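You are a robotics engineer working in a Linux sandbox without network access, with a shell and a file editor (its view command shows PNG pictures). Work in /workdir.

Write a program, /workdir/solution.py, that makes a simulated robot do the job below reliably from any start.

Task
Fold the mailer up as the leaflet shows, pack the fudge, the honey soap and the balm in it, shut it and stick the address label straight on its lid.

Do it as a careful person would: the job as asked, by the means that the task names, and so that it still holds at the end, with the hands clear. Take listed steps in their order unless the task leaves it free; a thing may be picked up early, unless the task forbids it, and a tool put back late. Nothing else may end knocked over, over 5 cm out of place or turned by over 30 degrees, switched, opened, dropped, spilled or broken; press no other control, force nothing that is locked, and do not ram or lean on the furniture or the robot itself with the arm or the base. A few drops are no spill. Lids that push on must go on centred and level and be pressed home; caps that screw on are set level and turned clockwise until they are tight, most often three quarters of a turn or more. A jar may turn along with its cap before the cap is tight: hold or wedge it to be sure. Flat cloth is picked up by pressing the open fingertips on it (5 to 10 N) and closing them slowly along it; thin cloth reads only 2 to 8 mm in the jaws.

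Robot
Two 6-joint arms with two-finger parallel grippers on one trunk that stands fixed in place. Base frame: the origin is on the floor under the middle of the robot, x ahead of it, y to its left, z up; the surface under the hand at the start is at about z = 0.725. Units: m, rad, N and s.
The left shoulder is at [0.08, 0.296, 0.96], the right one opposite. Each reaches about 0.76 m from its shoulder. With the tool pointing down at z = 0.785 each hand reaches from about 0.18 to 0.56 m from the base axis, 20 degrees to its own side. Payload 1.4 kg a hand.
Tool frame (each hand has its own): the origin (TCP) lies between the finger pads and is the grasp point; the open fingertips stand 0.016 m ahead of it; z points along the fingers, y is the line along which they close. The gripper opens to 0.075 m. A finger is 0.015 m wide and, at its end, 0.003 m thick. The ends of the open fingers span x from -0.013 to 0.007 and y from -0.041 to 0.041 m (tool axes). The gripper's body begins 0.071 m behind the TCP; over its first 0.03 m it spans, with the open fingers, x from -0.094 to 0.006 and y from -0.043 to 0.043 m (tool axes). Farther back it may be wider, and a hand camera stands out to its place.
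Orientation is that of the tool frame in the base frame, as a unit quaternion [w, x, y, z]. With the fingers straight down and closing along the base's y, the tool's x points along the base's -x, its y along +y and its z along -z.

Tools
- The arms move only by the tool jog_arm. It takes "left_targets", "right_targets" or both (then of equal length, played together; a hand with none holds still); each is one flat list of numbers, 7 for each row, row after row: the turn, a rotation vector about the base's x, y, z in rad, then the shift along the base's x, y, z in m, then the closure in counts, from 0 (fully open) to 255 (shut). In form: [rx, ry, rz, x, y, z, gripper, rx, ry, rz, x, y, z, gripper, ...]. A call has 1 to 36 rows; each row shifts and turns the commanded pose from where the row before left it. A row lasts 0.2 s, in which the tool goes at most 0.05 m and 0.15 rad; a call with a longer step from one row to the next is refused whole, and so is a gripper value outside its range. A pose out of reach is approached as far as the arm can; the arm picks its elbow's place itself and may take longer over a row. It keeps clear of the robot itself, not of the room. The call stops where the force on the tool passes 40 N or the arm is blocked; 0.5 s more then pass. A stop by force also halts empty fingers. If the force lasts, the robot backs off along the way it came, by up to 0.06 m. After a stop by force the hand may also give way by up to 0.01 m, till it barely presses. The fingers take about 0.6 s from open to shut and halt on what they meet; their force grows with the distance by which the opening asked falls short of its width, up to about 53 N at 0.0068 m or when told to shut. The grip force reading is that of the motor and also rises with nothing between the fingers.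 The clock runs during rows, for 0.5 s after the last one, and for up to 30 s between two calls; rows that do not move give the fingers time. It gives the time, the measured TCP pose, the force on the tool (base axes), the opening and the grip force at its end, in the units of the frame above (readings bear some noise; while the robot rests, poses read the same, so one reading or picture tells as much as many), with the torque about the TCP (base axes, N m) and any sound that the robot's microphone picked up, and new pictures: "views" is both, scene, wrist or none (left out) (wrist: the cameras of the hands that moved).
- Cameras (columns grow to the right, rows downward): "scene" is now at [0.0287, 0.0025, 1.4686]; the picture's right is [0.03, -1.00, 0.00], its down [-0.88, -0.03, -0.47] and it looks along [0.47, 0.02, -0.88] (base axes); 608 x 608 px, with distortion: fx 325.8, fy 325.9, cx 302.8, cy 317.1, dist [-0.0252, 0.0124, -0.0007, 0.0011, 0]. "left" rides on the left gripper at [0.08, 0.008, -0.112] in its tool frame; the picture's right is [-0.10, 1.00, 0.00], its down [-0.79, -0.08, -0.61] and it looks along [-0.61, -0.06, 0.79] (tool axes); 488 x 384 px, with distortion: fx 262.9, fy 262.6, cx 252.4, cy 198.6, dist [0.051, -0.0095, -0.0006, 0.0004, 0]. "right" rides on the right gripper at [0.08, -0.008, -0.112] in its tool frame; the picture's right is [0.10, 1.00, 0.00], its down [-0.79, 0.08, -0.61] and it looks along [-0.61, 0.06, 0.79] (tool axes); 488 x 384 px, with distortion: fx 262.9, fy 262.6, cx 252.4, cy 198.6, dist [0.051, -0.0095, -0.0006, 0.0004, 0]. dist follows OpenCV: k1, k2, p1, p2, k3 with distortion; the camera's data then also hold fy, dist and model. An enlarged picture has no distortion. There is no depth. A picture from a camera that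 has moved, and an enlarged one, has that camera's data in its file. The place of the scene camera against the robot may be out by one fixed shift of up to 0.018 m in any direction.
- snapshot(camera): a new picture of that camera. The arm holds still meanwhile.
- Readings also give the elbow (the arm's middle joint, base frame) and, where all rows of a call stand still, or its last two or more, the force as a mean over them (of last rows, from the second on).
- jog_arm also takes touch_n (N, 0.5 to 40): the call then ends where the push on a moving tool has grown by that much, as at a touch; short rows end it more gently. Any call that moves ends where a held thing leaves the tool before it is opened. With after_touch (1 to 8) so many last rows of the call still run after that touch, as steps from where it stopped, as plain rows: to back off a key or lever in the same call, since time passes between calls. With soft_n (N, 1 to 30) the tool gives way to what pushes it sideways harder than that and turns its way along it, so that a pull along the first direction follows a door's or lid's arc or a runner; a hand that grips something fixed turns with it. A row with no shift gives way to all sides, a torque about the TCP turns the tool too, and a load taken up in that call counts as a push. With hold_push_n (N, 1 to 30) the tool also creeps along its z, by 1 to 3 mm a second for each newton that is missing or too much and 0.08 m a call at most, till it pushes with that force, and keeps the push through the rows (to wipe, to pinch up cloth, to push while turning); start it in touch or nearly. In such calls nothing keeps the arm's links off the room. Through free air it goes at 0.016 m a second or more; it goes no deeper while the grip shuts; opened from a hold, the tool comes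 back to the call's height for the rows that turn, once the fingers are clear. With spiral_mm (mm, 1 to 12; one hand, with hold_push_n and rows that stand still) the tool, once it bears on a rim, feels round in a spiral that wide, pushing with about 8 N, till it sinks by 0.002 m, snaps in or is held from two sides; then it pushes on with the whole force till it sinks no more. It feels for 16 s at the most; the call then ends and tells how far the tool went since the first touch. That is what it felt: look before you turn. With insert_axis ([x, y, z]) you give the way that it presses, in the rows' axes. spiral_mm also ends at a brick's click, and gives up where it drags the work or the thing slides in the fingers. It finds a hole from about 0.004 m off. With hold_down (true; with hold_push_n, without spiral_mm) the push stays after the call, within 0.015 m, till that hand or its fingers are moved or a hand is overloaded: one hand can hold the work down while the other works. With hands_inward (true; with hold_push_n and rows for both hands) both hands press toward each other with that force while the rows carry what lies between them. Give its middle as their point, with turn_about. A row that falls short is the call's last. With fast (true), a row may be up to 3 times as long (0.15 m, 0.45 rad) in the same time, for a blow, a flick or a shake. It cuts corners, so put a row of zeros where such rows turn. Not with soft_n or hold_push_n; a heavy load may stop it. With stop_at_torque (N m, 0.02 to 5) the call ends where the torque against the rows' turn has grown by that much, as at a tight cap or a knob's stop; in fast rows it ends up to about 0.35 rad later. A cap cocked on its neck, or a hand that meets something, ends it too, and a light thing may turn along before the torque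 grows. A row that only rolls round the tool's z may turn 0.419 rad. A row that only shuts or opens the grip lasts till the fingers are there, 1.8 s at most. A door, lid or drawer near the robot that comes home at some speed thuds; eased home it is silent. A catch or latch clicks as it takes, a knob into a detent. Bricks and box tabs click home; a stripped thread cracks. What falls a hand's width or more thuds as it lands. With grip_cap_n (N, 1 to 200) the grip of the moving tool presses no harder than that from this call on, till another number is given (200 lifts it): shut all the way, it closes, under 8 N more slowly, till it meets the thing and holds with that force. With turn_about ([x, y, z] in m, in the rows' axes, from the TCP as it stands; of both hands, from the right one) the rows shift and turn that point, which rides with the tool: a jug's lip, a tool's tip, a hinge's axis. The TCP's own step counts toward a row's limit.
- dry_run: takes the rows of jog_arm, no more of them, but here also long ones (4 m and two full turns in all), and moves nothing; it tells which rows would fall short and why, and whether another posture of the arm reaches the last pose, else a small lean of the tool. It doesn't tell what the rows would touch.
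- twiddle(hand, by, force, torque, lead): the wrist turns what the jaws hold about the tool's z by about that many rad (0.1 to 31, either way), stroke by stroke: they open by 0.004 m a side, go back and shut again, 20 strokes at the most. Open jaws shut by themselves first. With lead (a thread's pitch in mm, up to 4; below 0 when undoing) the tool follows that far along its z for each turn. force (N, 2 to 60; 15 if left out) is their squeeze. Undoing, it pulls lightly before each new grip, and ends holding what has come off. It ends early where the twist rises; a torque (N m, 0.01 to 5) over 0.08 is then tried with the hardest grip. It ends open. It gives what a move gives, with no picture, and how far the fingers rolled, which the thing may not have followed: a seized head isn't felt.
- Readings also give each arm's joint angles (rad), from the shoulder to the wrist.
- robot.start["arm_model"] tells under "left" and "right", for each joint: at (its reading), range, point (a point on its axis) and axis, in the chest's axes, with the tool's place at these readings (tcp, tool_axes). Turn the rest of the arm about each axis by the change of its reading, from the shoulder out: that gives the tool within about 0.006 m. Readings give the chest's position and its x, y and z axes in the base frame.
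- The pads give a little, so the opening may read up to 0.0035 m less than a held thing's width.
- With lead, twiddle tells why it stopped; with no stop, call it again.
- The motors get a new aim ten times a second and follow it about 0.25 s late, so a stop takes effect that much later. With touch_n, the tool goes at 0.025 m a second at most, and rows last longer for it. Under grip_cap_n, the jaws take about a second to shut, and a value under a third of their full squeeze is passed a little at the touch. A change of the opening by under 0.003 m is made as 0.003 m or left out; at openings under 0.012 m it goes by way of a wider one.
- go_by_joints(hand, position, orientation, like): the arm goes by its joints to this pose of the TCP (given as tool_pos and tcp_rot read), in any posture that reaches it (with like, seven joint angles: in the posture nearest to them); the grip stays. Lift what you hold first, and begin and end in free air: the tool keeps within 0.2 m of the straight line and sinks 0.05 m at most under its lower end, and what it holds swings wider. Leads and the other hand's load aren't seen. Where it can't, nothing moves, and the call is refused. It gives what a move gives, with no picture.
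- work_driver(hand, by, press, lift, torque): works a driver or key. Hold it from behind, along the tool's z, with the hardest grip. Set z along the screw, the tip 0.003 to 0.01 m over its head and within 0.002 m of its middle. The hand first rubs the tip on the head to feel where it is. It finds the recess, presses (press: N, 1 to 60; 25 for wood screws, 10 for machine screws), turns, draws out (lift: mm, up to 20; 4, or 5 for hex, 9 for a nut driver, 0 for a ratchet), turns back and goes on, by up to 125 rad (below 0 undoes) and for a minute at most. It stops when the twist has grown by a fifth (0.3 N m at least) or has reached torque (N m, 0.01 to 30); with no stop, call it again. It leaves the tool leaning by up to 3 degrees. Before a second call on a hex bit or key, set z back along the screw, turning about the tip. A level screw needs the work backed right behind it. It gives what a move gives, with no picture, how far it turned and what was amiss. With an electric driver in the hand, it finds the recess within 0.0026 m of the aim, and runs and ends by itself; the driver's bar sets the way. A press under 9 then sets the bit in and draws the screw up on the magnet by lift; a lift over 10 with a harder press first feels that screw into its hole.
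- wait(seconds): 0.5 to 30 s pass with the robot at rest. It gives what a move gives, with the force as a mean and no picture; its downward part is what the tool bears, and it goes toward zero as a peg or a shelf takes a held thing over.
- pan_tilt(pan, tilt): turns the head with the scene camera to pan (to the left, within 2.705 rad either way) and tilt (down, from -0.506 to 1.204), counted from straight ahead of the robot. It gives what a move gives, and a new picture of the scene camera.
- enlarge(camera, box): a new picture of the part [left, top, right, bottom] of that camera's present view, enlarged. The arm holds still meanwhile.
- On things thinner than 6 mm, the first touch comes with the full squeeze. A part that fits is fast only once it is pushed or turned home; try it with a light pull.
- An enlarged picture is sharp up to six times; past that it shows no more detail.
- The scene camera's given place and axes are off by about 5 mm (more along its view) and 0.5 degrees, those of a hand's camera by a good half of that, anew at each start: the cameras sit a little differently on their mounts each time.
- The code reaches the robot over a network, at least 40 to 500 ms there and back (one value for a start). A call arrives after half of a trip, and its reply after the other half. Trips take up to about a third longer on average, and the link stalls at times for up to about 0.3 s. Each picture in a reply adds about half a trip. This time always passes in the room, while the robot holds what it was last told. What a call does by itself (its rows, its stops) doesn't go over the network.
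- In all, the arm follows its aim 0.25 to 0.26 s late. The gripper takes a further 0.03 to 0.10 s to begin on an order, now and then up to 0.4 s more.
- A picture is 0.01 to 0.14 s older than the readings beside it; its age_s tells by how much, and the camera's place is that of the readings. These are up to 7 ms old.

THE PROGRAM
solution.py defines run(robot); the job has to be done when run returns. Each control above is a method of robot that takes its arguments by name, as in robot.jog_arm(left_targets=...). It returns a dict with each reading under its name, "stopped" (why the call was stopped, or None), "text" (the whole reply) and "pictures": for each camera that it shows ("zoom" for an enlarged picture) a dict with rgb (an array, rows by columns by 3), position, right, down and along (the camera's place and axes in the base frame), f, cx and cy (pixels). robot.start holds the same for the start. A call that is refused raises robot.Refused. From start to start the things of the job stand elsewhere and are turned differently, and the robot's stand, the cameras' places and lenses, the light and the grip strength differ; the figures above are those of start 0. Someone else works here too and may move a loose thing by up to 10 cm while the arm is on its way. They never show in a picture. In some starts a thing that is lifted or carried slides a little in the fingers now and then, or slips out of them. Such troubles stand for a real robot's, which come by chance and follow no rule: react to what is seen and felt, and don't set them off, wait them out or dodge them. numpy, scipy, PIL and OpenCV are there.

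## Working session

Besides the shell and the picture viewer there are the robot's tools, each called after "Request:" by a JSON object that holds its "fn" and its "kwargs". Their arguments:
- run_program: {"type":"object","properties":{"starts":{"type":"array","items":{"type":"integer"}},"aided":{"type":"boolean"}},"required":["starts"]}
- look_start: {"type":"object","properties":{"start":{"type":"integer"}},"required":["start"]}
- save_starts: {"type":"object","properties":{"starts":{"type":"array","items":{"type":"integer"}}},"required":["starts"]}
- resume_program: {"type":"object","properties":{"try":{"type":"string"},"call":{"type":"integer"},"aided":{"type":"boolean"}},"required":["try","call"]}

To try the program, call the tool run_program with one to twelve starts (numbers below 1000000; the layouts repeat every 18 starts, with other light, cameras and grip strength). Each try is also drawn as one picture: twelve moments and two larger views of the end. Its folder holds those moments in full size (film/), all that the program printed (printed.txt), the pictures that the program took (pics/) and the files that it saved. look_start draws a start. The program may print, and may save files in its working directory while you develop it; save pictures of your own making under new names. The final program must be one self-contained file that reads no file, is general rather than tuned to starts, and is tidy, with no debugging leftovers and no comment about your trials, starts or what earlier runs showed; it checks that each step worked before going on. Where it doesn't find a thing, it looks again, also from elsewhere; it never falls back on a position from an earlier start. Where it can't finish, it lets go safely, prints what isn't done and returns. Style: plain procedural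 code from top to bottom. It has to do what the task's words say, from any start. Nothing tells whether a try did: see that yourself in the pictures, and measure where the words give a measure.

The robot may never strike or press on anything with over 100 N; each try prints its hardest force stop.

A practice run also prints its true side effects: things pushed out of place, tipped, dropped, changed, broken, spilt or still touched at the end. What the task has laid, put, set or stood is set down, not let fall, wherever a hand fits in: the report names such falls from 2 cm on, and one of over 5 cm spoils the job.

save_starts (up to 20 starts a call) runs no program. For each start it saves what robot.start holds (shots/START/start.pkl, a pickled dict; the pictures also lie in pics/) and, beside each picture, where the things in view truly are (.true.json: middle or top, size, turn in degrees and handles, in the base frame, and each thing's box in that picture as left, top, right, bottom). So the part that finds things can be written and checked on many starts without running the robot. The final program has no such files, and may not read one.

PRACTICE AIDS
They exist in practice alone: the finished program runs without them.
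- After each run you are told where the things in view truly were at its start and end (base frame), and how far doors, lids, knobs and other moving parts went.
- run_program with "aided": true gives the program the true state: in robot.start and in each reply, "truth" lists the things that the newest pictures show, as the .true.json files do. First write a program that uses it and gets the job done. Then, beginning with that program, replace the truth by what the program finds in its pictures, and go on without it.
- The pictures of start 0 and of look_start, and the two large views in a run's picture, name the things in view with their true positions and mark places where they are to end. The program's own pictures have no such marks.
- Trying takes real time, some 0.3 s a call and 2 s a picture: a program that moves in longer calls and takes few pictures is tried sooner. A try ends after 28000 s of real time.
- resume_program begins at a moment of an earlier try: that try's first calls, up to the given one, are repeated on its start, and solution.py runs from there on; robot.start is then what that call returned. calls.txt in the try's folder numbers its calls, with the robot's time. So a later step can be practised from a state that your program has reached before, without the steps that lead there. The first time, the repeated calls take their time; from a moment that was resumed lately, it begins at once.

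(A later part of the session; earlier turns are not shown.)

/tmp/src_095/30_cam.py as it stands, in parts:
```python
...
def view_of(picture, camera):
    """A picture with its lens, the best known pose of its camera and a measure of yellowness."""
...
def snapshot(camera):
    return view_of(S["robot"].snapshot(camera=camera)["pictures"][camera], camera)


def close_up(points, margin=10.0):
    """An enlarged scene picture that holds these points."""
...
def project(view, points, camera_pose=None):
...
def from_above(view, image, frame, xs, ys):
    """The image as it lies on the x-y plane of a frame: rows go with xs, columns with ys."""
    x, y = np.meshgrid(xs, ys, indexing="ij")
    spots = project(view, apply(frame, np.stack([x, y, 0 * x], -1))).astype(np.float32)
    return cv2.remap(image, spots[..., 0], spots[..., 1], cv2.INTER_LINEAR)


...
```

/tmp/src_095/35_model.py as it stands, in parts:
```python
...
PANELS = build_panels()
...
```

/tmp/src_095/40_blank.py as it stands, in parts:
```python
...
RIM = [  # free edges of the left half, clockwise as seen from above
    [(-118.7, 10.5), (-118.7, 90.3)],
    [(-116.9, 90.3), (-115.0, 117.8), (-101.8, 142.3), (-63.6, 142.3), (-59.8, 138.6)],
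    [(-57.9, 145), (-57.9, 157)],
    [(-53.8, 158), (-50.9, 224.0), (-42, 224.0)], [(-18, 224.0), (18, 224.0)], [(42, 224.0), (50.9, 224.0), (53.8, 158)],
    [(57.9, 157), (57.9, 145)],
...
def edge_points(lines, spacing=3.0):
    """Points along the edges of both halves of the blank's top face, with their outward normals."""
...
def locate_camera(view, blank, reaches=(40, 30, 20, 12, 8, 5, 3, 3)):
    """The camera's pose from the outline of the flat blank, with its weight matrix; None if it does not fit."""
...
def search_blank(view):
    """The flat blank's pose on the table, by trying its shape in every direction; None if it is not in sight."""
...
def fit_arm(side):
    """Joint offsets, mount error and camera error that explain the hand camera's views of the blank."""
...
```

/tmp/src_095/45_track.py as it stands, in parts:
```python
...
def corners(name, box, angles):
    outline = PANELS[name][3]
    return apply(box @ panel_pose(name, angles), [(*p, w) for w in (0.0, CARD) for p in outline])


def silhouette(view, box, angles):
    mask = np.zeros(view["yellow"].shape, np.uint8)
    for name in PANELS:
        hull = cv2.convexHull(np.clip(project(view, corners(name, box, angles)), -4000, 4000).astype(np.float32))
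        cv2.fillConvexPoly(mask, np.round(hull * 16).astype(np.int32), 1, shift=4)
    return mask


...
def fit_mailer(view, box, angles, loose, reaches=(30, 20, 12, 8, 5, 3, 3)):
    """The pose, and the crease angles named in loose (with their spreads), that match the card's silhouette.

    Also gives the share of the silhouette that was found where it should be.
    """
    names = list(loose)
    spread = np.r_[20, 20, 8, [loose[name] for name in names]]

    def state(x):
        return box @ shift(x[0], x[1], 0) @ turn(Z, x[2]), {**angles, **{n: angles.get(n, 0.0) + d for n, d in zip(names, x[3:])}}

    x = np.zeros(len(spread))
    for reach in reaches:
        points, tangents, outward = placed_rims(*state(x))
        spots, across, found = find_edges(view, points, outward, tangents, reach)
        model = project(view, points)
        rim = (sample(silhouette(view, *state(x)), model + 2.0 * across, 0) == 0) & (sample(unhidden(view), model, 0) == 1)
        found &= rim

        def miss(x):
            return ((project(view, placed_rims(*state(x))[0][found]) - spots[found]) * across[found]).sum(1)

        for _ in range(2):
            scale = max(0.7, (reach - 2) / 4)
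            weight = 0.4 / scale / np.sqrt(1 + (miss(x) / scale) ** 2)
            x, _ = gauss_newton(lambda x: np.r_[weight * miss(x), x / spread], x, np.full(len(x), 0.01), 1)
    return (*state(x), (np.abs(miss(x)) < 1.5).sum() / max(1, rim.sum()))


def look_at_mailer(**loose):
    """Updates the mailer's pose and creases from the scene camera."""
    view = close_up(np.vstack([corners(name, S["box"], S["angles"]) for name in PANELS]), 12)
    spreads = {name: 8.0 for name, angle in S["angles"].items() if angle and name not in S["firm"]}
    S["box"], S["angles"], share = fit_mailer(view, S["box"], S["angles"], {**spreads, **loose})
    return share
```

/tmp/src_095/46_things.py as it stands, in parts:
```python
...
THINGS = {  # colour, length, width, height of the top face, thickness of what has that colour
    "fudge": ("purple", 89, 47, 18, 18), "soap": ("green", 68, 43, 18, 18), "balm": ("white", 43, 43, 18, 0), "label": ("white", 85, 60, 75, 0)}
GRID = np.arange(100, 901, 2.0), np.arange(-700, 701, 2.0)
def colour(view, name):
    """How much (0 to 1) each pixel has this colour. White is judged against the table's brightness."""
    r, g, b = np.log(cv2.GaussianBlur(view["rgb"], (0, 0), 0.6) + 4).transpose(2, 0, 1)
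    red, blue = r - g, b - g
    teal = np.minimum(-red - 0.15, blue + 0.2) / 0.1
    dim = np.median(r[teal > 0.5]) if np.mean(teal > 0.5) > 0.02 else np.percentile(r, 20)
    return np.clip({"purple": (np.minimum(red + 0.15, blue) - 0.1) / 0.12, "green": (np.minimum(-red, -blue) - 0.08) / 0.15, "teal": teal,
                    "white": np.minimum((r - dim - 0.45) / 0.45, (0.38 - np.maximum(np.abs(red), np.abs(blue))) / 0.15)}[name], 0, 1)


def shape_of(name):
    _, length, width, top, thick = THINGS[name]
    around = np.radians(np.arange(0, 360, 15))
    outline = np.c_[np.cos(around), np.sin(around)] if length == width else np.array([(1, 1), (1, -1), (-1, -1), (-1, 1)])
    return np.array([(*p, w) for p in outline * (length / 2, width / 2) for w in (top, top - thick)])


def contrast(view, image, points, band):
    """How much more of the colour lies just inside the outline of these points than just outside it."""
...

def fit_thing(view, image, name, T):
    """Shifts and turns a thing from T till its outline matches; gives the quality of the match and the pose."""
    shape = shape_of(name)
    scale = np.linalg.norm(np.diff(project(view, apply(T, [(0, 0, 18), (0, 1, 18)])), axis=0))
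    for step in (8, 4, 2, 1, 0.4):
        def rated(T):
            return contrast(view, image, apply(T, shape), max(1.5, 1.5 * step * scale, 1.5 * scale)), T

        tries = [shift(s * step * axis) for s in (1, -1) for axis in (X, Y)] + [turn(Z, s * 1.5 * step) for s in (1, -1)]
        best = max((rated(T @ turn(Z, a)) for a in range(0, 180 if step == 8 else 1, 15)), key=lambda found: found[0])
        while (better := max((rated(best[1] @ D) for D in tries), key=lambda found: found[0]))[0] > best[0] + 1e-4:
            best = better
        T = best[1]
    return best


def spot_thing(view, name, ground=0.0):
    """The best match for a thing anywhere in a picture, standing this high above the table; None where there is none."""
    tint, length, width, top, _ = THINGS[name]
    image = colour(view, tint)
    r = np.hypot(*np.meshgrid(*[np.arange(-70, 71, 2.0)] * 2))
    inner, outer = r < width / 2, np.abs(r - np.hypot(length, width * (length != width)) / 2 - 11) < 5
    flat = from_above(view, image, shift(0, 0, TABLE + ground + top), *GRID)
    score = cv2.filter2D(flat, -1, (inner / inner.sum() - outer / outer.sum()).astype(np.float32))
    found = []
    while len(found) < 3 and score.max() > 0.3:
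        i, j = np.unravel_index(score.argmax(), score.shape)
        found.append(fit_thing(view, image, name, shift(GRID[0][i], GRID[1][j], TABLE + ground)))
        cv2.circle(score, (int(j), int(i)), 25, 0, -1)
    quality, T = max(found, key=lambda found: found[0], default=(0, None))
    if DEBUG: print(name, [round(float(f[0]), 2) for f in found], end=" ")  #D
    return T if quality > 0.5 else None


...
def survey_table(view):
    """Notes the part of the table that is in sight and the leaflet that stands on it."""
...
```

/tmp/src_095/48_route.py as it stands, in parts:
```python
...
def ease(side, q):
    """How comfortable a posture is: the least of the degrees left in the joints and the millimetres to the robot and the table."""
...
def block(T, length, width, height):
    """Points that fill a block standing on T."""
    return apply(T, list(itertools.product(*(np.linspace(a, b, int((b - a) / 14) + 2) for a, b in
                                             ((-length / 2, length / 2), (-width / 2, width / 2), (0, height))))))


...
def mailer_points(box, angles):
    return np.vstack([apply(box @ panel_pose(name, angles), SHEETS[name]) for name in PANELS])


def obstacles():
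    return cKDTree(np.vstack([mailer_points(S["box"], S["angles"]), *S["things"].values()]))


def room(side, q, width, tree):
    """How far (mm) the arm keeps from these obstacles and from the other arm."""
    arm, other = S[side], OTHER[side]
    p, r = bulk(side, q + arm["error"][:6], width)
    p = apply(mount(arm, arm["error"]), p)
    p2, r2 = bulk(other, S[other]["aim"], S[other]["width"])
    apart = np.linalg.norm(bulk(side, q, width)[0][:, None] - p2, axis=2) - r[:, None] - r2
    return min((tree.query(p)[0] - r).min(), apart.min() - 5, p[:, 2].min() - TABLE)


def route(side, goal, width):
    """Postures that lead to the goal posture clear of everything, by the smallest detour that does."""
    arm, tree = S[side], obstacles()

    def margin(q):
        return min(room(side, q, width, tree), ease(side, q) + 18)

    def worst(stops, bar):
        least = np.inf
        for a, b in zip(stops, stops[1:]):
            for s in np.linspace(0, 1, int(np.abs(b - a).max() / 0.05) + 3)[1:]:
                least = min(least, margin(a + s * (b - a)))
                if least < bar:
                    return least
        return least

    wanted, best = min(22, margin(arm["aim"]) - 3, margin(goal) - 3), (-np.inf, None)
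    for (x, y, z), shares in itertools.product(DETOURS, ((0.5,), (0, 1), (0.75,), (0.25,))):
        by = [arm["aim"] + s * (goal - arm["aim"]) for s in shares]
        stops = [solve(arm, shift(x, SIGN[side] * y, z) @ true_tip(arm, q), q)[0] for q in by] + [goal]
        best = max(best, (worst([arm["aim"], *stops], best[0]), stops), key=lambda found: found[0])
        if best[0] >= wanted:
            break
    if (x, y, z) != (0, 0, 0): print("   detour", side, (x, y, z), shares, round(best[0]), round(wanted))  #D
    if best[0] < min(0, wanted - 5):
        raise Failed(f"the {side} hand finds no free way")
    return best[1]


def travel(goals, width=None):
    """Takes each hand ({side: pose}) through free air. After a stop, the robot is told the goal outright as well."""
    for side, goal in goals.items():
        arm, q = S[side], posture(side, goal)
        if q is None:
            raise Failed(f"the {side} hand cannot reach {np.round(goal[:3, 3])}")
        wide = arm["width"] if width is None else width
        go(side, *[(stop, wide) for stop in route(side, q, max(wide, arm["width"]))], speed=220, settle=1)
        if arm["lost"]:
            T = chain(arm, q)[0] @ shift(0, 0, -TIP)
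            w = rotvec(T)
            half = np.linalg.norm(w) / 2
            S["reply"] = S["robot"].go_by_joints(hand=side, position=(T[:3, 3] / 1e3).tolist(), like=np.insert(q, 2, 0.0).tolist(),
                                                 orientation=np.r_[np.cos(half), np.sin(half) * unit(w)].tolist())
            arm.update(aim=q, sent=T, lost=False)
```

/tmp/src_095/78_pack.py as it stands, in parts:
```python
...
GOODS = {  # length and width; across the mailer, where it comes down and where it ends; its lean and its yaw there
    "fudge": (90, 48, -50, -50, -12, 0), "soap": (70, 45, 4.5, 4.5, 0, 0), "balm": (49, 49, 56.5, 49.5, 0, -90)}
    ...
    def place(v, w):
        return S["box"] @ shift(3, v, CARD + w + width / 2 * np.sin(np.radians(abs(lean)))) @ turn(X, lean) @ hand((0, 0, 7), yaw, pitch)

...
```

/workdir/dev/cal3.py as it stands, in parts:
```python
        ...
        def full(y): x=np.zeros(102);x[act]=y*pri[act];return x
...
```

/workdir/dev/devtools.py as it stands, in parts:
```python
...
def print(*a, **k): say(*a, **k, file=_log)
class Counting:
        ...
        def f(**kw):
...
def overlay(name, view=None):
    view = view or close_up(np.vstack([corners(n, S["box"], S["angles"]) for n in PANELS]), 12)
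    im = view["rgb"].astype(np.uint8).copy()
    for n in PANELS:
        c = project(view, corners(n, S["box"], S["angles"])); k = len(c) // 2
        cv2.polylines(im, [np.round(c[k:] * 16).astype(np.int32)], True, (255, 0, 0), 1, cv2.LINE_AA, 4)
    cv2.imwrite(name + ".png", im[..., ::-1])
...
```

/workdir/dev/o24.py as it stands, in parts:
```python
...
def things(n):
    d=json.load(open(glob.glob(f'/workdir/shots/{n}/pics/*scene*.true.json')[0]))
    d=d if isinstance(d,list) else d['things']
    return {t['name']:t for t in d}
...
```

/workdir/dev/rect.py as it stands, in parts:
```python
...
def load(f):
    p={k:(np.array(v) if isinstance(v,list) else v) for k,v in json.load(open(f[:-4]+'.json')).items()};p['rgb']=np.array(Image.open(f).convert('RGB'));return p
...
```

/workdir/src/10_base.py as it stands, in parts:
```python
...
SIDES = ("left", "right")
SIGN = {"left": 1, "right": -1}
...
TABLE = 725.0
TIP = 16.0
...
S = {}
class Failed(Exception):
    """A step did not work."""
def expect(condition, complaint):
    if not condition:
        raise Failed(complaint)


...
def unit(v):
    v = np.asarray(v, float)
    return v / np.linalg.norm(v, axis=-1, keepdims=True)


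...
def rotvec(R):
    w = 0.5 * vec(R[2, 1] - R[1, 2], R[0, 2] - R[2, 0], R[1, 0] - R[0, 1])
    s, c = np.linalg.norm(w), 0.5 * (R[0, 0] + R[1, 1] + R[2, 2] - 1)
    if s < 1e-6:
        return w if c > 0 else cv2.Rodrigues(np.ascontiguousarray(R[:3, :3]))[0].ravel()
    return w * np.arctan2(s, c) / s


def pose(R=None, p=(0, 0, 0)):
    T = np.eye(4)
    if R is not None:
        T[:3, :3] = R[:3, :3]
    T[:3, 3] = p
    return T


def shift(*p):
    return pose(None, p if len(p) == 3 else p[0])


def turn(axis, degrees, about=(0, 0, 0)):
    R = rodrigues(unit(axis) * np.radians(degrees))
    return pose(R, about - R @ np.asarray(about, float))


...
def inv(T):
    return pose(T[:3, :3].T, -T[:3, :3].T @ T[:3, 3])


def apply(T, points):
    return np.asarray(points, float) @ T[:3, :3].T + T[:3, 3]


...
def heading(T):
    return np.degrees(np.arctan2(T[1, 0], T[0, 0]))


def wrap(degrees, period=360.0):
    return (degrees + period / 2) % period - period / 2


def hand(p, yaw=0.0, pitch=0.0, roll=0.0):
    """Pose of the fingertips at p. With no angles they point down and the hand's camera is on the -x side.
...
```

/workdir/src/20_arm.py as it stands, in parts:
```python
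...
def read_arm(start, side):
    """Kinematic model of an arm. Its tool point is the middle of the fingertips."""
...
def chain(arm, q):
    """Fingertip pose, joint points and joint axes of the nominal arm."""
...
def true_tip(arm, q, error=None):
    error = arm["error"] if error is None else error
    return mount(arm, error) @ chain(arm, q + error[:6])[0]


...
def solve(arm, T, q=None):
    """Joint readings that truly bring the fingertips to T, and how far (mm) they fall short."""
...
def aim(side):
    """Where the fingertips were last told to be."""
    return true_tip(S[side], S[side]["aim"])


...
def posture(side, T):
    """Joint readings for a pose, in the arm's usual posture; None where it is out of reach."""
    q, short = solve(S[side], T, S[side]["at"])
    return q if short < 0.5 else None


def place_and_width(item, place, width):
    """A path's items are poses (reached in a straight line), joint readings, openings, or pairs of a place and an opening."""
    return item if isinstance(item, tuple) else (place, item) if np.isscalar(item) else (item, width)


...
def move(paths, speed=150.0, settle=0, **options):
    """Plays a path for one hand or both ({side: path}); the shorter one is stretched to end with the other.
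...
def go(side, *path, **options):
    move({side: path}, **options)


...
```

View /workdir/pics/m.png

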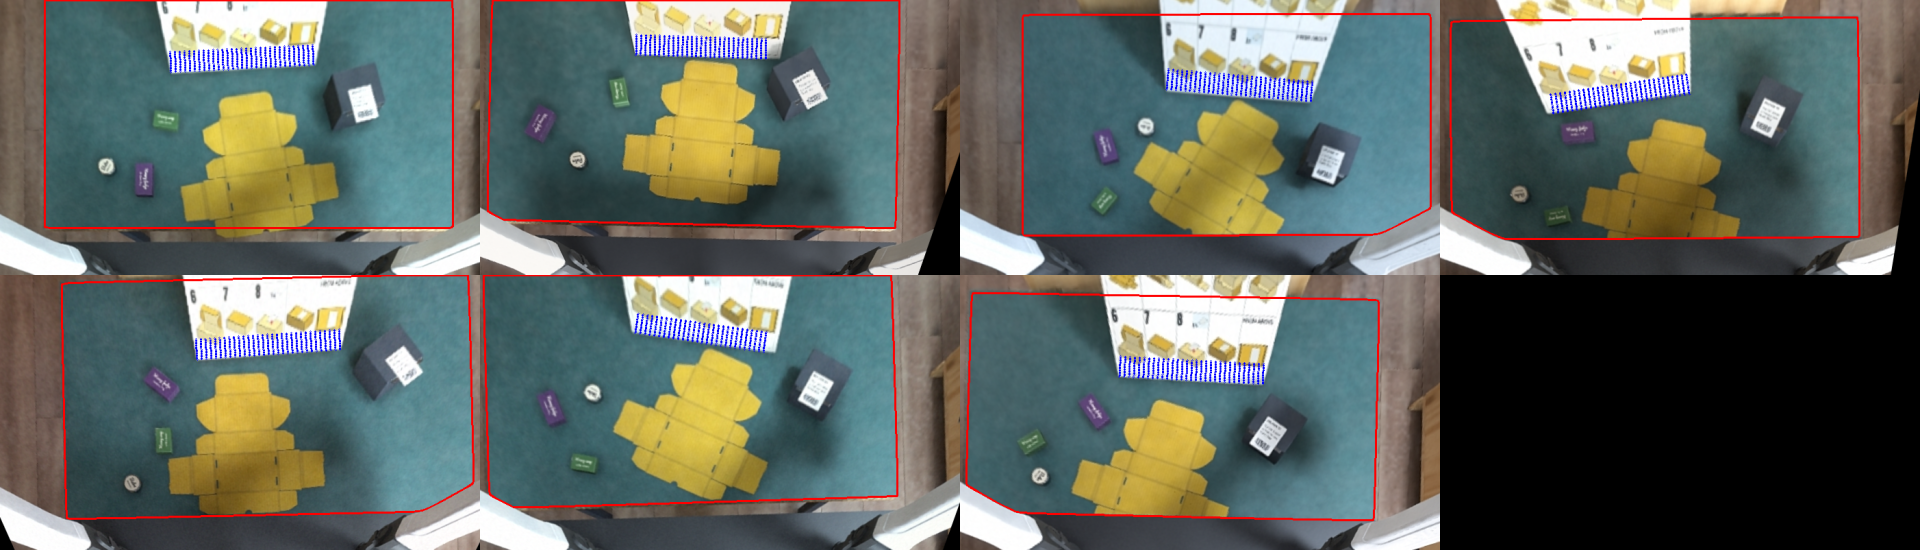

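```bash
cd /workdir && python - <<'E'
import re
# ---- tracking
p='src/45_track.py'; s=open(p).read()
a=s.index('def look_at_mailer(')
s=s[:a]+'''def mismatch(view, box, angles):
    """Card that is seen outside the model's silhouette and table that is seen inside it, as a share of the silhouette."""
    shape, rim = silhouette(view, box, angles), np.ones((7, 7), np.uint8)
    card = (view["yellow"] > 0.2) & (cv2.dilate(shape, rim) == 0) & on_table(view)
    return (card.sum() + (colour(view, "teal")[cv2.erode(shape, rim) == 1] > 0.5).sum()) / max(1, shape.sum())


def on_table(view):
    """The pixels that show the table or what stands before it, but for the leaflet."""
    mask = np.zeros(view["yellow"].shape, np.uint8)
    table = np.c_[S["table"][:, 0], np.full(len(S["table"]), TABLE)]
    for points, value in ((table, 1), (S["things"].get("leaflet"), 0)):
        if points is not None:
            hull = cv2.convexHull(np.clip(project(view, points), -4000, 4000).astype(np.int32))
            cv2.fillConvexPoly(mask, hull, value)
            cv2.polylines(mask, [hull], True, 0, 25)
    return mask == 1


def search_mailer(view):
    """Where the mailer's present shape lies, after it has been moved a long way."""
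    xs, best = np.arange(-420, 421, 4.0), (-np.inf, None)
    card = ((view["yellow"] > 0.2) & on_table(view)) - (colour(view, "teal") > 0.5).astype(np.float32)
    frame = shift(S["box"][:3, 3])
    flat = np.pad(from_above(view, card, frame, xs, xs), 40)
    for angle in range(-45, 46, 5):
        shape = from_above(view, silhouette(view, S["box"] @ turn(Z, angle), S["angles"]).astype(np.float32), frame, xs, xs)
        score = cv2.matchTemplate(flat, shape, cv2.TM_CCORR)
        i, j = np.unravel_index(score.argmax(), score.shape)
        best = max(best, (score[i, j], shift(4.0 * (i - 40), 4.0 * (j - 40), 0) @ S["box"] @ turn(Z, angle)), key=lambda found: found[0])
    return best[1]


def look_at_mailer(*others, **loose):
    """Updates the mailer's pose and creases from the scene camera. Where they fit badly, the other sets of angles are tried too."""
    if not S["robot"]:
        return mind(S["box"])

    def fitted(box, angles):
        spreads = {name: 8.0 for name, angle in angles.items() if angle and name not in S["firm"]}
        box, angles = fit_mailer(view, box, angles, {**spreads, **loose})
        return mismatch(view, box, angles), box, angles

    for search in (False, True):
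        if search:
            S["box"] = search_mailer(snapshot("scene"))
        view = close_up(np.vstack([corners(name, S["box"], S["angles"]) for name in PANELS]), 16)
        best = fitted(S["box"], S["angles"])
        if best[0] > 0.004:
            best = min([best] + [fitted(best[1], {**S["angles"], **other}) for other in others], key=lambda found: found[0])
        print("   look", round(best[0], 4), search)  #D
        if best[0] < 0.06:
            break
    _, S["box"], S["angles"] = best
    if best[0] > 0.01: overlay("look%d" % S["robot"].n, view)  #D
'''
s=s.replace('''    """The pose, and the crease angles named in loose (with their spreads), that match the card's silhouette.

    Also gives the share of the silhouette that was found where it should be.
    """''','''    """The pose, and the crease angles named in loose (with their spreads), that match the card's silhouette."""''')
s=s.replace("    return (*state(x), (np.abs(miss(x)) < 1.5).sum() / max(1, rim.sum()))","    return state(x)")
open(p,'w').write(s)

# ---- things
p='src/46_things.py'; s=open(p).read()
s=s.replace('''    if DEBUG: print(name, [round(float(f[0]), 2) for f in found], end=" ")  #D\n''','')
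a=s.index('def fit_thing(');b=s.index('def spot_thing(')
s=s[:a]+'''def fit_thing(view, name, T, steps=(8, 4, 2, 1, 0.4)):
    """Shifts and turns a thing from T till its outline matches; gives the quality of the match and the pose.

    A hand's camera is near enough to tell its distance as well.
    """
    shape, image = shape_of(name), view.setdefault(name, None)
    image = view[name] = colour(view, THINGS[name][0]) if image is None else image
    scale = np.linalg.norm(np.diff(project(view, apply(T, [(0, 0, 18), (0, 1, 18)])), axis=0))
    for step in steps:
        def rated(T):
            return contrast(view, image, apply(T, shape), max(1.5, 1.5 * step * scale, 1.5 * scale)), T

        axes = [X, Y] + [unit(apply(inv(T), view["pose"][:3, 3]) - shape.mean(0))] * (view["camera"] != "scene" and step < 4)
        tries = [shift(s * step * axis) for s in (1, -1) for axis in axes] + [turn(Z, s * 1.5 * step) for s in (1, -1) if name != "balm"]
        best = max((rated(T @ turn(Z, a)) for a in range(0, 180 if step == 8 and name != "balm" else 1, 15)), key=lambda found: found[0])
        while (better := max((rated(best[1] @ D) for D in tries), key=lambda found: found[0]))[0] > best[0] + 1e-4:
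            best = better
        T = best[1]
    return best


'''.replace('''    shape, image = shape_of(name), view.setdefault(name, None)
    image = view[name] = colour(view, THINGS[name][0]) if image is None else image
''','''    shape, image = shape_of(name), colour(view, THINGS[name][0])
''')+s[b:]
s=s.replace('''def spot_thing(view, name, ground=0.0):
    """The best match for a thing anywhere in a picture, standing this high above the table; None where there is none."""''','''def spot_thing(view, name):
    """The best match for a thing anywhere in a picture; None where there is none."""''')
s=s.replace("shift(0, 0, TABLE + ground + top)","shift(0, 0, TABLE + top)").replace("fit_thing(view, image, name, shift(GRID[0][i], GRID[1][j], TABLE + ground))","fit_thing(view, name, shift(GRID[0][i], GRID[1][j], TABLE))")
s=s.replace('''    r, g, b = np.log(cv2.GaussianBlur(view["rgb"], (0, 0), 0.6) + 4).transpose(2, 0, 1)
    red, blue = r - g, b - g
    teal = np.minimum(-red - 0.15, blue + 0.2) / 0.1
    dim = np.median(r[teal > 0.5]) if np.mean(teal > 0.5) > 0.02 else np.percentile(r, 20)
    return np.clip({"purple": (np.minimum(red + 0.15, blue) - 0.1) / 0.12, "green": (np.minimum(-red, -blue) - 0.08) / 0.15, "teal": teal,
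                    "white": np.minimum((r - dim - 0.45) / 0.45, (0.38 - np.maximum(np.abs(red), np.abs(blue))) / 0.15)}[name], 0, 1)
''','''    if name not in view:
        r, g, b = np.log(cv2.GaussianBlur(view["rgb"], (0, 0), 0.6) + 4).transpose(2, 0, 1)
        red, blue = r - g, b - g
        teal = np.minimum(-red - 0.15, blue + 0.2) / 0.1
        dim = np.median(r[teal > 0.5]) if np.mean(teal > 0.5) > 0.02 else np.percentile(r, 20)
        view.update(purple=(np.minimum(red + 0.15, blue) - 0.1) / 0.12, green=(np.minimum(-red, -blue) - 0.08) / 0.15, teal=teal,
                    white=np.minimum((r - dim - 0.45) / 0.45, (0.38 - np.maximum(np.abs(red), np.abs(blue))) / 0.15))
    return np.clip(view[name], 0, 1)
''')
open(p,'w').write(s)

# ---- routes and rehearsal
p='src/48_route.py'; s=open(p).read()
s=s.replace('''def obstacles():
    return cKDTree(np.vstack([mailer_points(S["box"], S["angles"]), *S["things"].values()]))


''','')
s=s.replace("arm, tree = S[side], obstacles()",'''arm, tree = S[side], cKDTree(np.vstack([mailer_points(S["box"], S["angles"]), *S["things"].values()]))''')
s=s.replace('''    return min((tree.query(p)[0] - r).min(), apart.min() - 5, p[:, 2].min() - TABLE)''','''    return min((tree.query(p)[0] - r).min(), apart.min() - 5)''')
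s=s.replace('''        return min(room(side, q, width, tree), ease(side, q) + 18)''','''        return min(room(side, q, width, tree), ease(side, q) + 18, true_tip(arm, q)[2, 3] - TABLE)''')
s=s.replace('''    if best[0] < min(0, wanted - 5):
        raise Failed(f"the {side} hand finds no free way")
''','''    expect(best[0] >= min(0, wanted - 5), f"the {side} hand finds no free way")
''')
a=s.index('def travel(')
s=s[:a]+'''def travel(goals, width=None):
    """Takes each hand ({side: pose}) through free air. After a stop, the robot is told the goal outright as well."""
    for side, goal in goals.items():
        arm, q = S[side], posture(side, goal)
        expect(q is not None, f"the {side} hand cannot reach {np.round(goal[:3, 3])}")
        wide = arm["width"] if width is None else width
        if np.abs(q - arm["aim"]).max() > 0.002 or wide != arm["width"]:
            stops = route(side, q, max(wide, arm["width"])) if S["robot"] else [q]
            go(side, *[(stop, wide) for stop in stops], speed=220, settle=1)
        if arm["lost"] and S["robot"]:
            T = chain(arm, q)[0] @ shift(0, 0, -TIP)
            w = rotvec(T)
            half = np.linalg.norm(w) / 2
            S["reply"] = S["robot"].go_by_joints(hand=side, position=(T[:3, 3] / 1e3).tolist(), like=np.insert(q, 2, 0.0).tolist(),
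                                                 orientation=np.r_[np.cos(half), np.sin(half) * unit(w)].tolist())
            arm.update(aim=q, sent=T, lost=False)


def park_pose(side):
    return hand((300, SIGN[side] * 480, 980), yaw=SIGN[side] * 20)


def park(*sides):
    travel({side: park_pose(side) for side in sides})


# ---------------------------------------------------------------- rehearsing steps, to choose where to do them

def on_top(point):
    """How far inside the table's edge a point lies."""
    return cv2.pointPolygonTest(S["table"], (float(point[0]), float(point[1])), True)


def cramp(margin, wanted):
    S["strain"] += max(0.0, wanted - margin) ** 2 / wanted
    if DEBUG and margin < wanted - 1: S["why"].append((round(max(0.0, wanted - margin) ** 2 / wanted), [f.name for f in traceback.extract_stack()[-5:-1]], wanted, round(margin)))  #D
    expect(S["strain"] < S["bar"], "too cramped")


def mime(paths):
    """Takes the hands along their paths in thought only."""
    for side, path in paths.items():
        arm = S[side]
        for item in path:
            place, arm["width"] = place_and_width(item, arm["aim"], arm["width"])
            arm["aim"], short = (place, 0.0) if place.ndim == 1 else solve(arm, place)
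            cramp(ease(side, arm["aim"]) - short, 6)
            cramp(room(side, arm["aim"], arm["width"], S["tree"]), 15)
            if (p := aim(side)[:3, 3])[2] < TABLE + 8:
                cramp(on_top(p), 12)


def mind(box):
    """Checks, in a rehearsal, that the mailer would lie on the table and clear of other things."""
    if not S["robot"]:
        cramp(4 * S["tree"].query(mailer_points(box, S["angles"]), distance_upper_bound=20)[0].min(), 60)
        cramp(min(on_top(p) for p in apply(box, [(-30, -90, 0), (-30, 90, 0)])), 10)


def rehearse(steps, bar=np.inf, **state):
    """How cramped these steps would be from the present state with these changes (0 is best), and the creases after them."""
    real = dict(S)
    S.update({side: dict(S[side]) for side in SIDES}, robot=None, strain=0.0, bar=bar, **state)
    S.update(angles=dict(S["angles"]), firm=set(S["firm"]), things=dict(S["things"]), tree=cKDTree(np.vstack([*S["things"].values(), 0 * X])))
    S["why"] = WHY; WHY.clear()  #D
    try:
        mind(S["box"])
        steps()
    except Failed as why:
        S["strain"] = np.inf
        WHY.append((999, str(why)))  #D
    result = S["strain"], S["angles"]
    S.clear()
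    S.update(real)
    return result


def lying(x, y, yaw):
    return shift(x, y, TABLE) @ turn(Z, yaw)


def best_place(steps, usual, **state):
    """The place for the mailer where these steps are least cramped, looked for round a usual one (x, y, yaw)."""
    usual = usual + np.r_[(S["left"]["error"][9:11] + S["right"]["error"][9:11]) / 2, 0]
    costs = {}

    def cost(offset):
        if offset not in costs:
            extra = np.linalg.norm(np.multiply(offset, (0.06, 0.03, 0.25)))
            costs[offset] = extra + rehearse(steps, min(costs.values(), default=np.inf) - extra, box=lying(*usual + offset), **state)[0]
        return costs[offset]

    best = min(itertools.product((0, -32, 32), (0, 48, 96), (0, -16)), key=cost)
    for step in (2, 1):
        moves = [s * step * d for d in np.diag((8, 12, 4)) for s in (1, -1)]
        while cost(better := min((tuple(best + d) for d in moves), key=cost)) < cost(best):
            best = better
    if DEBUG: print("  place", steps.__name__, usual + best, round(cost(best), 1), len(costs), rehearse(steps, box=lying(*usual + best), **state) and sorted(WHY, reverse=True)[:4])  #D
    return lying(*usual + best)
'''
open(p,'w').write(s)
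E
cat > src/50_start.py <<'E'


# ---------------------------------------------------------------- getting ready

def find(name):
    """Looks for a thing on the table, if need be with the nearer arm elsewhere and the head turned, and notes the room it takes."""
    side = "right" if name == "label" else "left"
    T = spot_thing(snapshot("scene"), name)
    for x, y, z, pan in ((180, 600, 1060, 0.3), (430, 330, 1130, -0.2), (330, 250, 1000, 0.5)):
        if T is None:
            travel({side: hand((x, SIGN[side] * y, z), SIGN[side] * 30, 25)})
            T = spot_thing(turned_head(SIGN[side] * pan), name)
            turned_head(0)
    expect(T is not None, f"the {name} was not found")
    quality, closer = fit_thing(close_up(apply(T, shape_of(name)), 20), name, T, (4, 2, 1, 0.4))
    T = closer if quality > 0.5 else T
    if name == "label":
        T = T @ turn(Z, wrap(heading(T), 180) - heading(T))
        S["things"].update(feeder=block(T @ shift(39, 0, 0), 116, 120, 75), label=block(T @ shift(-30, 0, 66), 25, 60, 9))
    else:
        S["things"][name] = block(T, *GOODS[name][:2], 18)
    S["seen"][name] = T
    print("   found", name, T[:2, 3], round(heading(T)), round(quality, 2))  #D
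    return T


def turned_head(pan):
    S["reply"] = S["robot"].pan_tilt(pan=S["head"][0] + pan, tilt=S["head"][1])
    return view_of(S["reply"]["pictures"]["scene"], "scene")


def begin(robot):
    """Parks the arms and finds everything. The flat blank sets the frame in which all is measured."""
    S.update(robot=robot, reply=robot.start, head=robot.start["head pan, tilt"], scene=np.eye(4), angles={}, firm=set(), things={}, seen={},
             clicks=0, done=[], **{side: read_arm(robot.start, side) for side in SIDES})
    move({side: [(park_pose(side), 0.0)] for side in SIDES}, speed=220)
    for _ in range(3):
        S["overview"] = snapshot("scene")
        S["box"] = search_blank(S["overview"])
        if S["box"] is not None:
            view = close_up(apply(S["box"], edge_points(RIM)[0]), 15)
            if found := locate_camera(view, S["box"], (20, 12, 8, 5, 3, 3)):
                break
    else:
        raise Failed("the flat mailer was not found")
    S["scene"], S["overview"]["pose"] = found[0] @ inv(view["pose"]), found[0]
    survey_table(S["overview"])
    for name in THINGS:
        find(name)


VIEWS = [(0, 0, 0), (-60, 0, 0), (-110, 0, 0), (-90, 0, 35), (-40, -30, 0), (0, 0, -45), (0, 30, 0), (0, 0, 40), (50, 0, -35), (70, 0, 0),
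         (40, -25, 0), (0, 15, -20)]


def calibrate(side, views):
    """Looks at the flat blank from these yaws, pitches and rolls, to learn where the hand truly is."""
    arm, sign = S[side], SIGN[side]
    tree = cKDTree(np.vstack(list(S["things"].values())))
    for yaw, pitch, roll in views:
        eye = hand((0, 0, 0), sign * yaw, pitch, sign * roll) @ arm["eye"]
        for (u, v), far in itertools.product(((20, 30), (110, 40), (0, 110), (-30, 0)), (260, 300, 220, 340)):
            T = pose(eye, apply(S["box"], (u, sign * v, 0)) - far * eye[:3, :3] @ unit((0, -0.25, 1))) @ inv(arm["eye"])
            q = posture(side, T) if T[2, 3] > TABLE + 100 else None
            if q is not None and ease(side, q) > 4 and room(side, q, 0.0, tree) > 35:
                travel({side: T}, 0.0)
                view = snapshot(side)
                if found := locate_camera(view, S["box"]):
                    arm["views"].append((view["joints"], *found))
                    sizes = fit_arm(side)
                break
    print(side, len(arm["views"]), np.round(sizes, 1), np.round(np.degrees(arm["error"][:9]), 2), np.round(arm["error"][9:12], 1), np.round(arm["error"][15:], 1))  #D
    park(side)
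    expect(len(arm["views"]) >= 4, f"the {side} hand's camera did not make out the mailer")
E
python - <<'E'
import pickle
st=pickle.load(open('/workdir/shots/0/start.pkl','rb'));print([k for k in st], st['head pan, tilt'])
E
grep -n "lead(\|def hold\|def drag" src/*.py | wc -l; cat dev/x11f.py | cut -c1-180; grep -h "SEEN\|^T\|MARK" runs/07[4-7]*/printed.txt | cut -c1-220 | head -50
```

```text
['stopped', 'text', 't', 'left_tool_pos', 'left_tcp_rot', 'left_contact_force', 'left_torque', 'left_gripper_width', 'left_gripper_force', 'left_joint angles', 'left_elbow', 'right_tool_pos', 'right_tcp_rot', 'right_contact_force', 'right_torque', 'right_gripper_width', 'right_gripper_force', 'right_joint angles', 'right_elbow', 'chest position', 'chest axes', 'head pan, tilt', 'pictures', 'arm_model'] [0.033, 1.079]
26
def handle_pose(side, angle=90.0):
    return turn(Y, angle - 90, (-56.5, 0, CARD / 2)) @ hand((-56.5, SIGN[side] * 40, 25), -SIGN[side] * 90, 25)
def take_handle(side):
    G = S["box"] @ handle_pose(side, S["angles"]["front"])
    travel(side, shift(0, 0, 40) @ G @ shift(0, 0, -45), 36.0)
    go(side, G @ shift(0, 0, -45), G, speed=100, settle=1)
    lead({side: G}, settle=1); st("around", side)
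    S[side]["sag"] = S[side]["aim"] - joints(side)
    go(side, 0.0, settle=3); st("gripped", side); print(opening(side), S["reply"][side + "_gripper_force"])
    S["angles"]["front"] = 90.0
def press_handle(side, load, tilt=0.0):
    lift = turn(X, -SIGN[side] * tilt, (0, SIGN[side] * 93, 0))
    return loaded(side, S["box"] @ lift @ handle_pose(side), -load * Z, S[side]["sag"])
def span(side, upper, lower, u=-10.0, pitch=10.0):
    """The hand with one inner fingertip at each of two points (v, w)."""
    sign = SIGN[side]
    d = np.subtract(upper, lower); v, w = np.add(upper, lower) / 2
    above = np.degrees(np.arctan2(-d[0], d[1]))
    return S["box"] @ shift(u, sign * v, w) @ turn(X, -sign * (90 - above)) @ hand((0, 0, 0), 0, pitch), min(OPEN, np.linalg.norm(d))


def ang():
    close_up(apply(S["box"], [(-130, -200, 0), (200, 200, 150)])); t = S["robot"].truth
    return [t["mailer left " + n]["now"] for n in ("outer wall", "wall top", "inner wall")], t["mailer front wall"]["now"], t["mailer back wall"]["now"], np.array(t["mailer"]["cent

def run(robot):
    restore(robot)
    s, o = "left", "right"
    print(np.degrees(S[s]["aim"] - joints(s)), S["reply"]["left_torque"], np.degrees(joints(s)))
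    for cap in (8, 6, 4, 2):
        go(s, 0.0, grip_cap_n=cap, settle=4); rep(s, cap); print("      ", ang(), S["reply"]["left_gripper_force"])
    for d in (4, 4, 4):
        go(s, shift(0, 0, -d) @ aim(s), speed=20, settle=1); rep(s, "down"); print("      ", ang(), np.degrees(S[s]["aim"] - joints(s)), S["reply"]["left_torque"])
        if force(s)[2] > 30: break
    go(s, 16.0, settle=2); rep(s, "opened"); print("      ", ang())
    go(s, 30.0, settle=2); rep(s, "opened"); print("      ", ang())
    go(s, tip(s), settle=2, speed=30); rep(s, "relaxed"); print("      ", ang())
    go(s, shift(0, 0, 20) @ tip(s), settle=2, speed=30); rep(s, "up"); print("      ", ang())
  SEEN  [412.2   5.6] 1.8 {'left wing': 29, 'back': 70, 'lid': -27, 'front': 92}
MARK hl call 211 t 325.3
  SEEN  [412.4  10.3] 1.8 {'left wing': 28, 'back': 65, 'lid': -27, 'front': 84, 'right front ear': 88, 'right back ear': 91}
T 242  box[391, 12, 726],-88,0 Lfe=-5
MARK rears call 242 t 377.1
  SEEN  [416.4  10.7] 1.3 {'left wing': 29, 'back': 65, 'lid': -27, 'front': 92, 'right front ear': 88, 'right back ear': 92}
  SEEN  [417.8  10.1] 0.5 {'left wing': 29, 'back': 63, 'lid': -27, 'front': 93, 'right front ear': 88, 'right back ear': 92, 'left front ear': 88, 'left back ear': 91}
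T 277  box[397, 12, 726],-89,0 F=90 Lbe=88 Lfe=88 Lw=27 Rbe=87 Rfe=87
MARK lears call 277 t 431.4
Traceback (most recent call last):
T 284  box[397, 12, 726],-89,0 B=82 F=90 Lbe=88 Lfe=88 Lw=27 Rbe=87 Rfe=87
  SEEN  [418.7   5.8] 0.6 {'left wing': 28, 'back': 81, 'lid': -28, 'front': 95, 'right front ear': 88, 'right back ear': 93, 'left front ear': 88, 'left back ear': 92, 'left outer': 70, 'left top': 5, 'left inner': 6}
MARK raised call 298 t 456.7
  SEEN  [424.9  -0.6] -0.6 {'left wing': 27, 'back': 89, 'lid': -27, 'front': 88, 'right front ear': 88, 'right back ear': 95, 'left front ear': 88, 'left back ear': 92, 'left outer': 89, 'left top': 88, 'left inner': 90
T 340  box[404, 2, 726],-91,0 Rt=1
MARK lside call 340 t 502.7
  SEEN  [425.   -3.1] 0.6 {'left wing': 27, 'back': 91, 'lid': -30, 'front': 88, 'right front ear': 88, 'right back ear': 98, 'left front ear': 88, 'left back ear': 92, 'left outer': 86, 'left top': 88, 'left inner': 90}
  SEEN  [425.3  10. ] -0.3 {'left wing': 27, 'back': 88, 'lid': -25, 'front': 91, 'right front ear': 88, 'right back ear': 92, 'left front ear': 88, 'left back ear': 92, 'left outer': 91, 'left top': 88, 'left inner': 90
MARK raised call 361 t 529.8
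  SEEN  [425.3  10. ] -0.3 {'left wing': 27, 'back': 88, 'lid': -25, 'front': 88, 'right front ear': 88, 'right back ear': 92, 'left front ear': 88, 'left back ear': 92, 'left outer': 91, 'left top': 88, 'left inner': 90
T 409  box[243, -393, 976],-94,63 B=88 F=90 Lbe=90 Li=92 L=-25 Rbe=89 Rfe=89 Ri=84 Ro=89 Rt=78
MARK rside call 409 t 578.8
  SEEN  [430.5  12.5] 1.1 {'left wing': 31, 'back': 89, 'lid': -24, 'front': 92, 'right front ear': 88, 'right back ear': 92, 'left front ear': 88, 'left back ear': 92, 'left outer': 90, 'left top': 88, 'left inner': 90,
T 405  box[410, 14, 726],-89,0 Lw=27 Lt=87
MARK rside call 405 t 577.3
```

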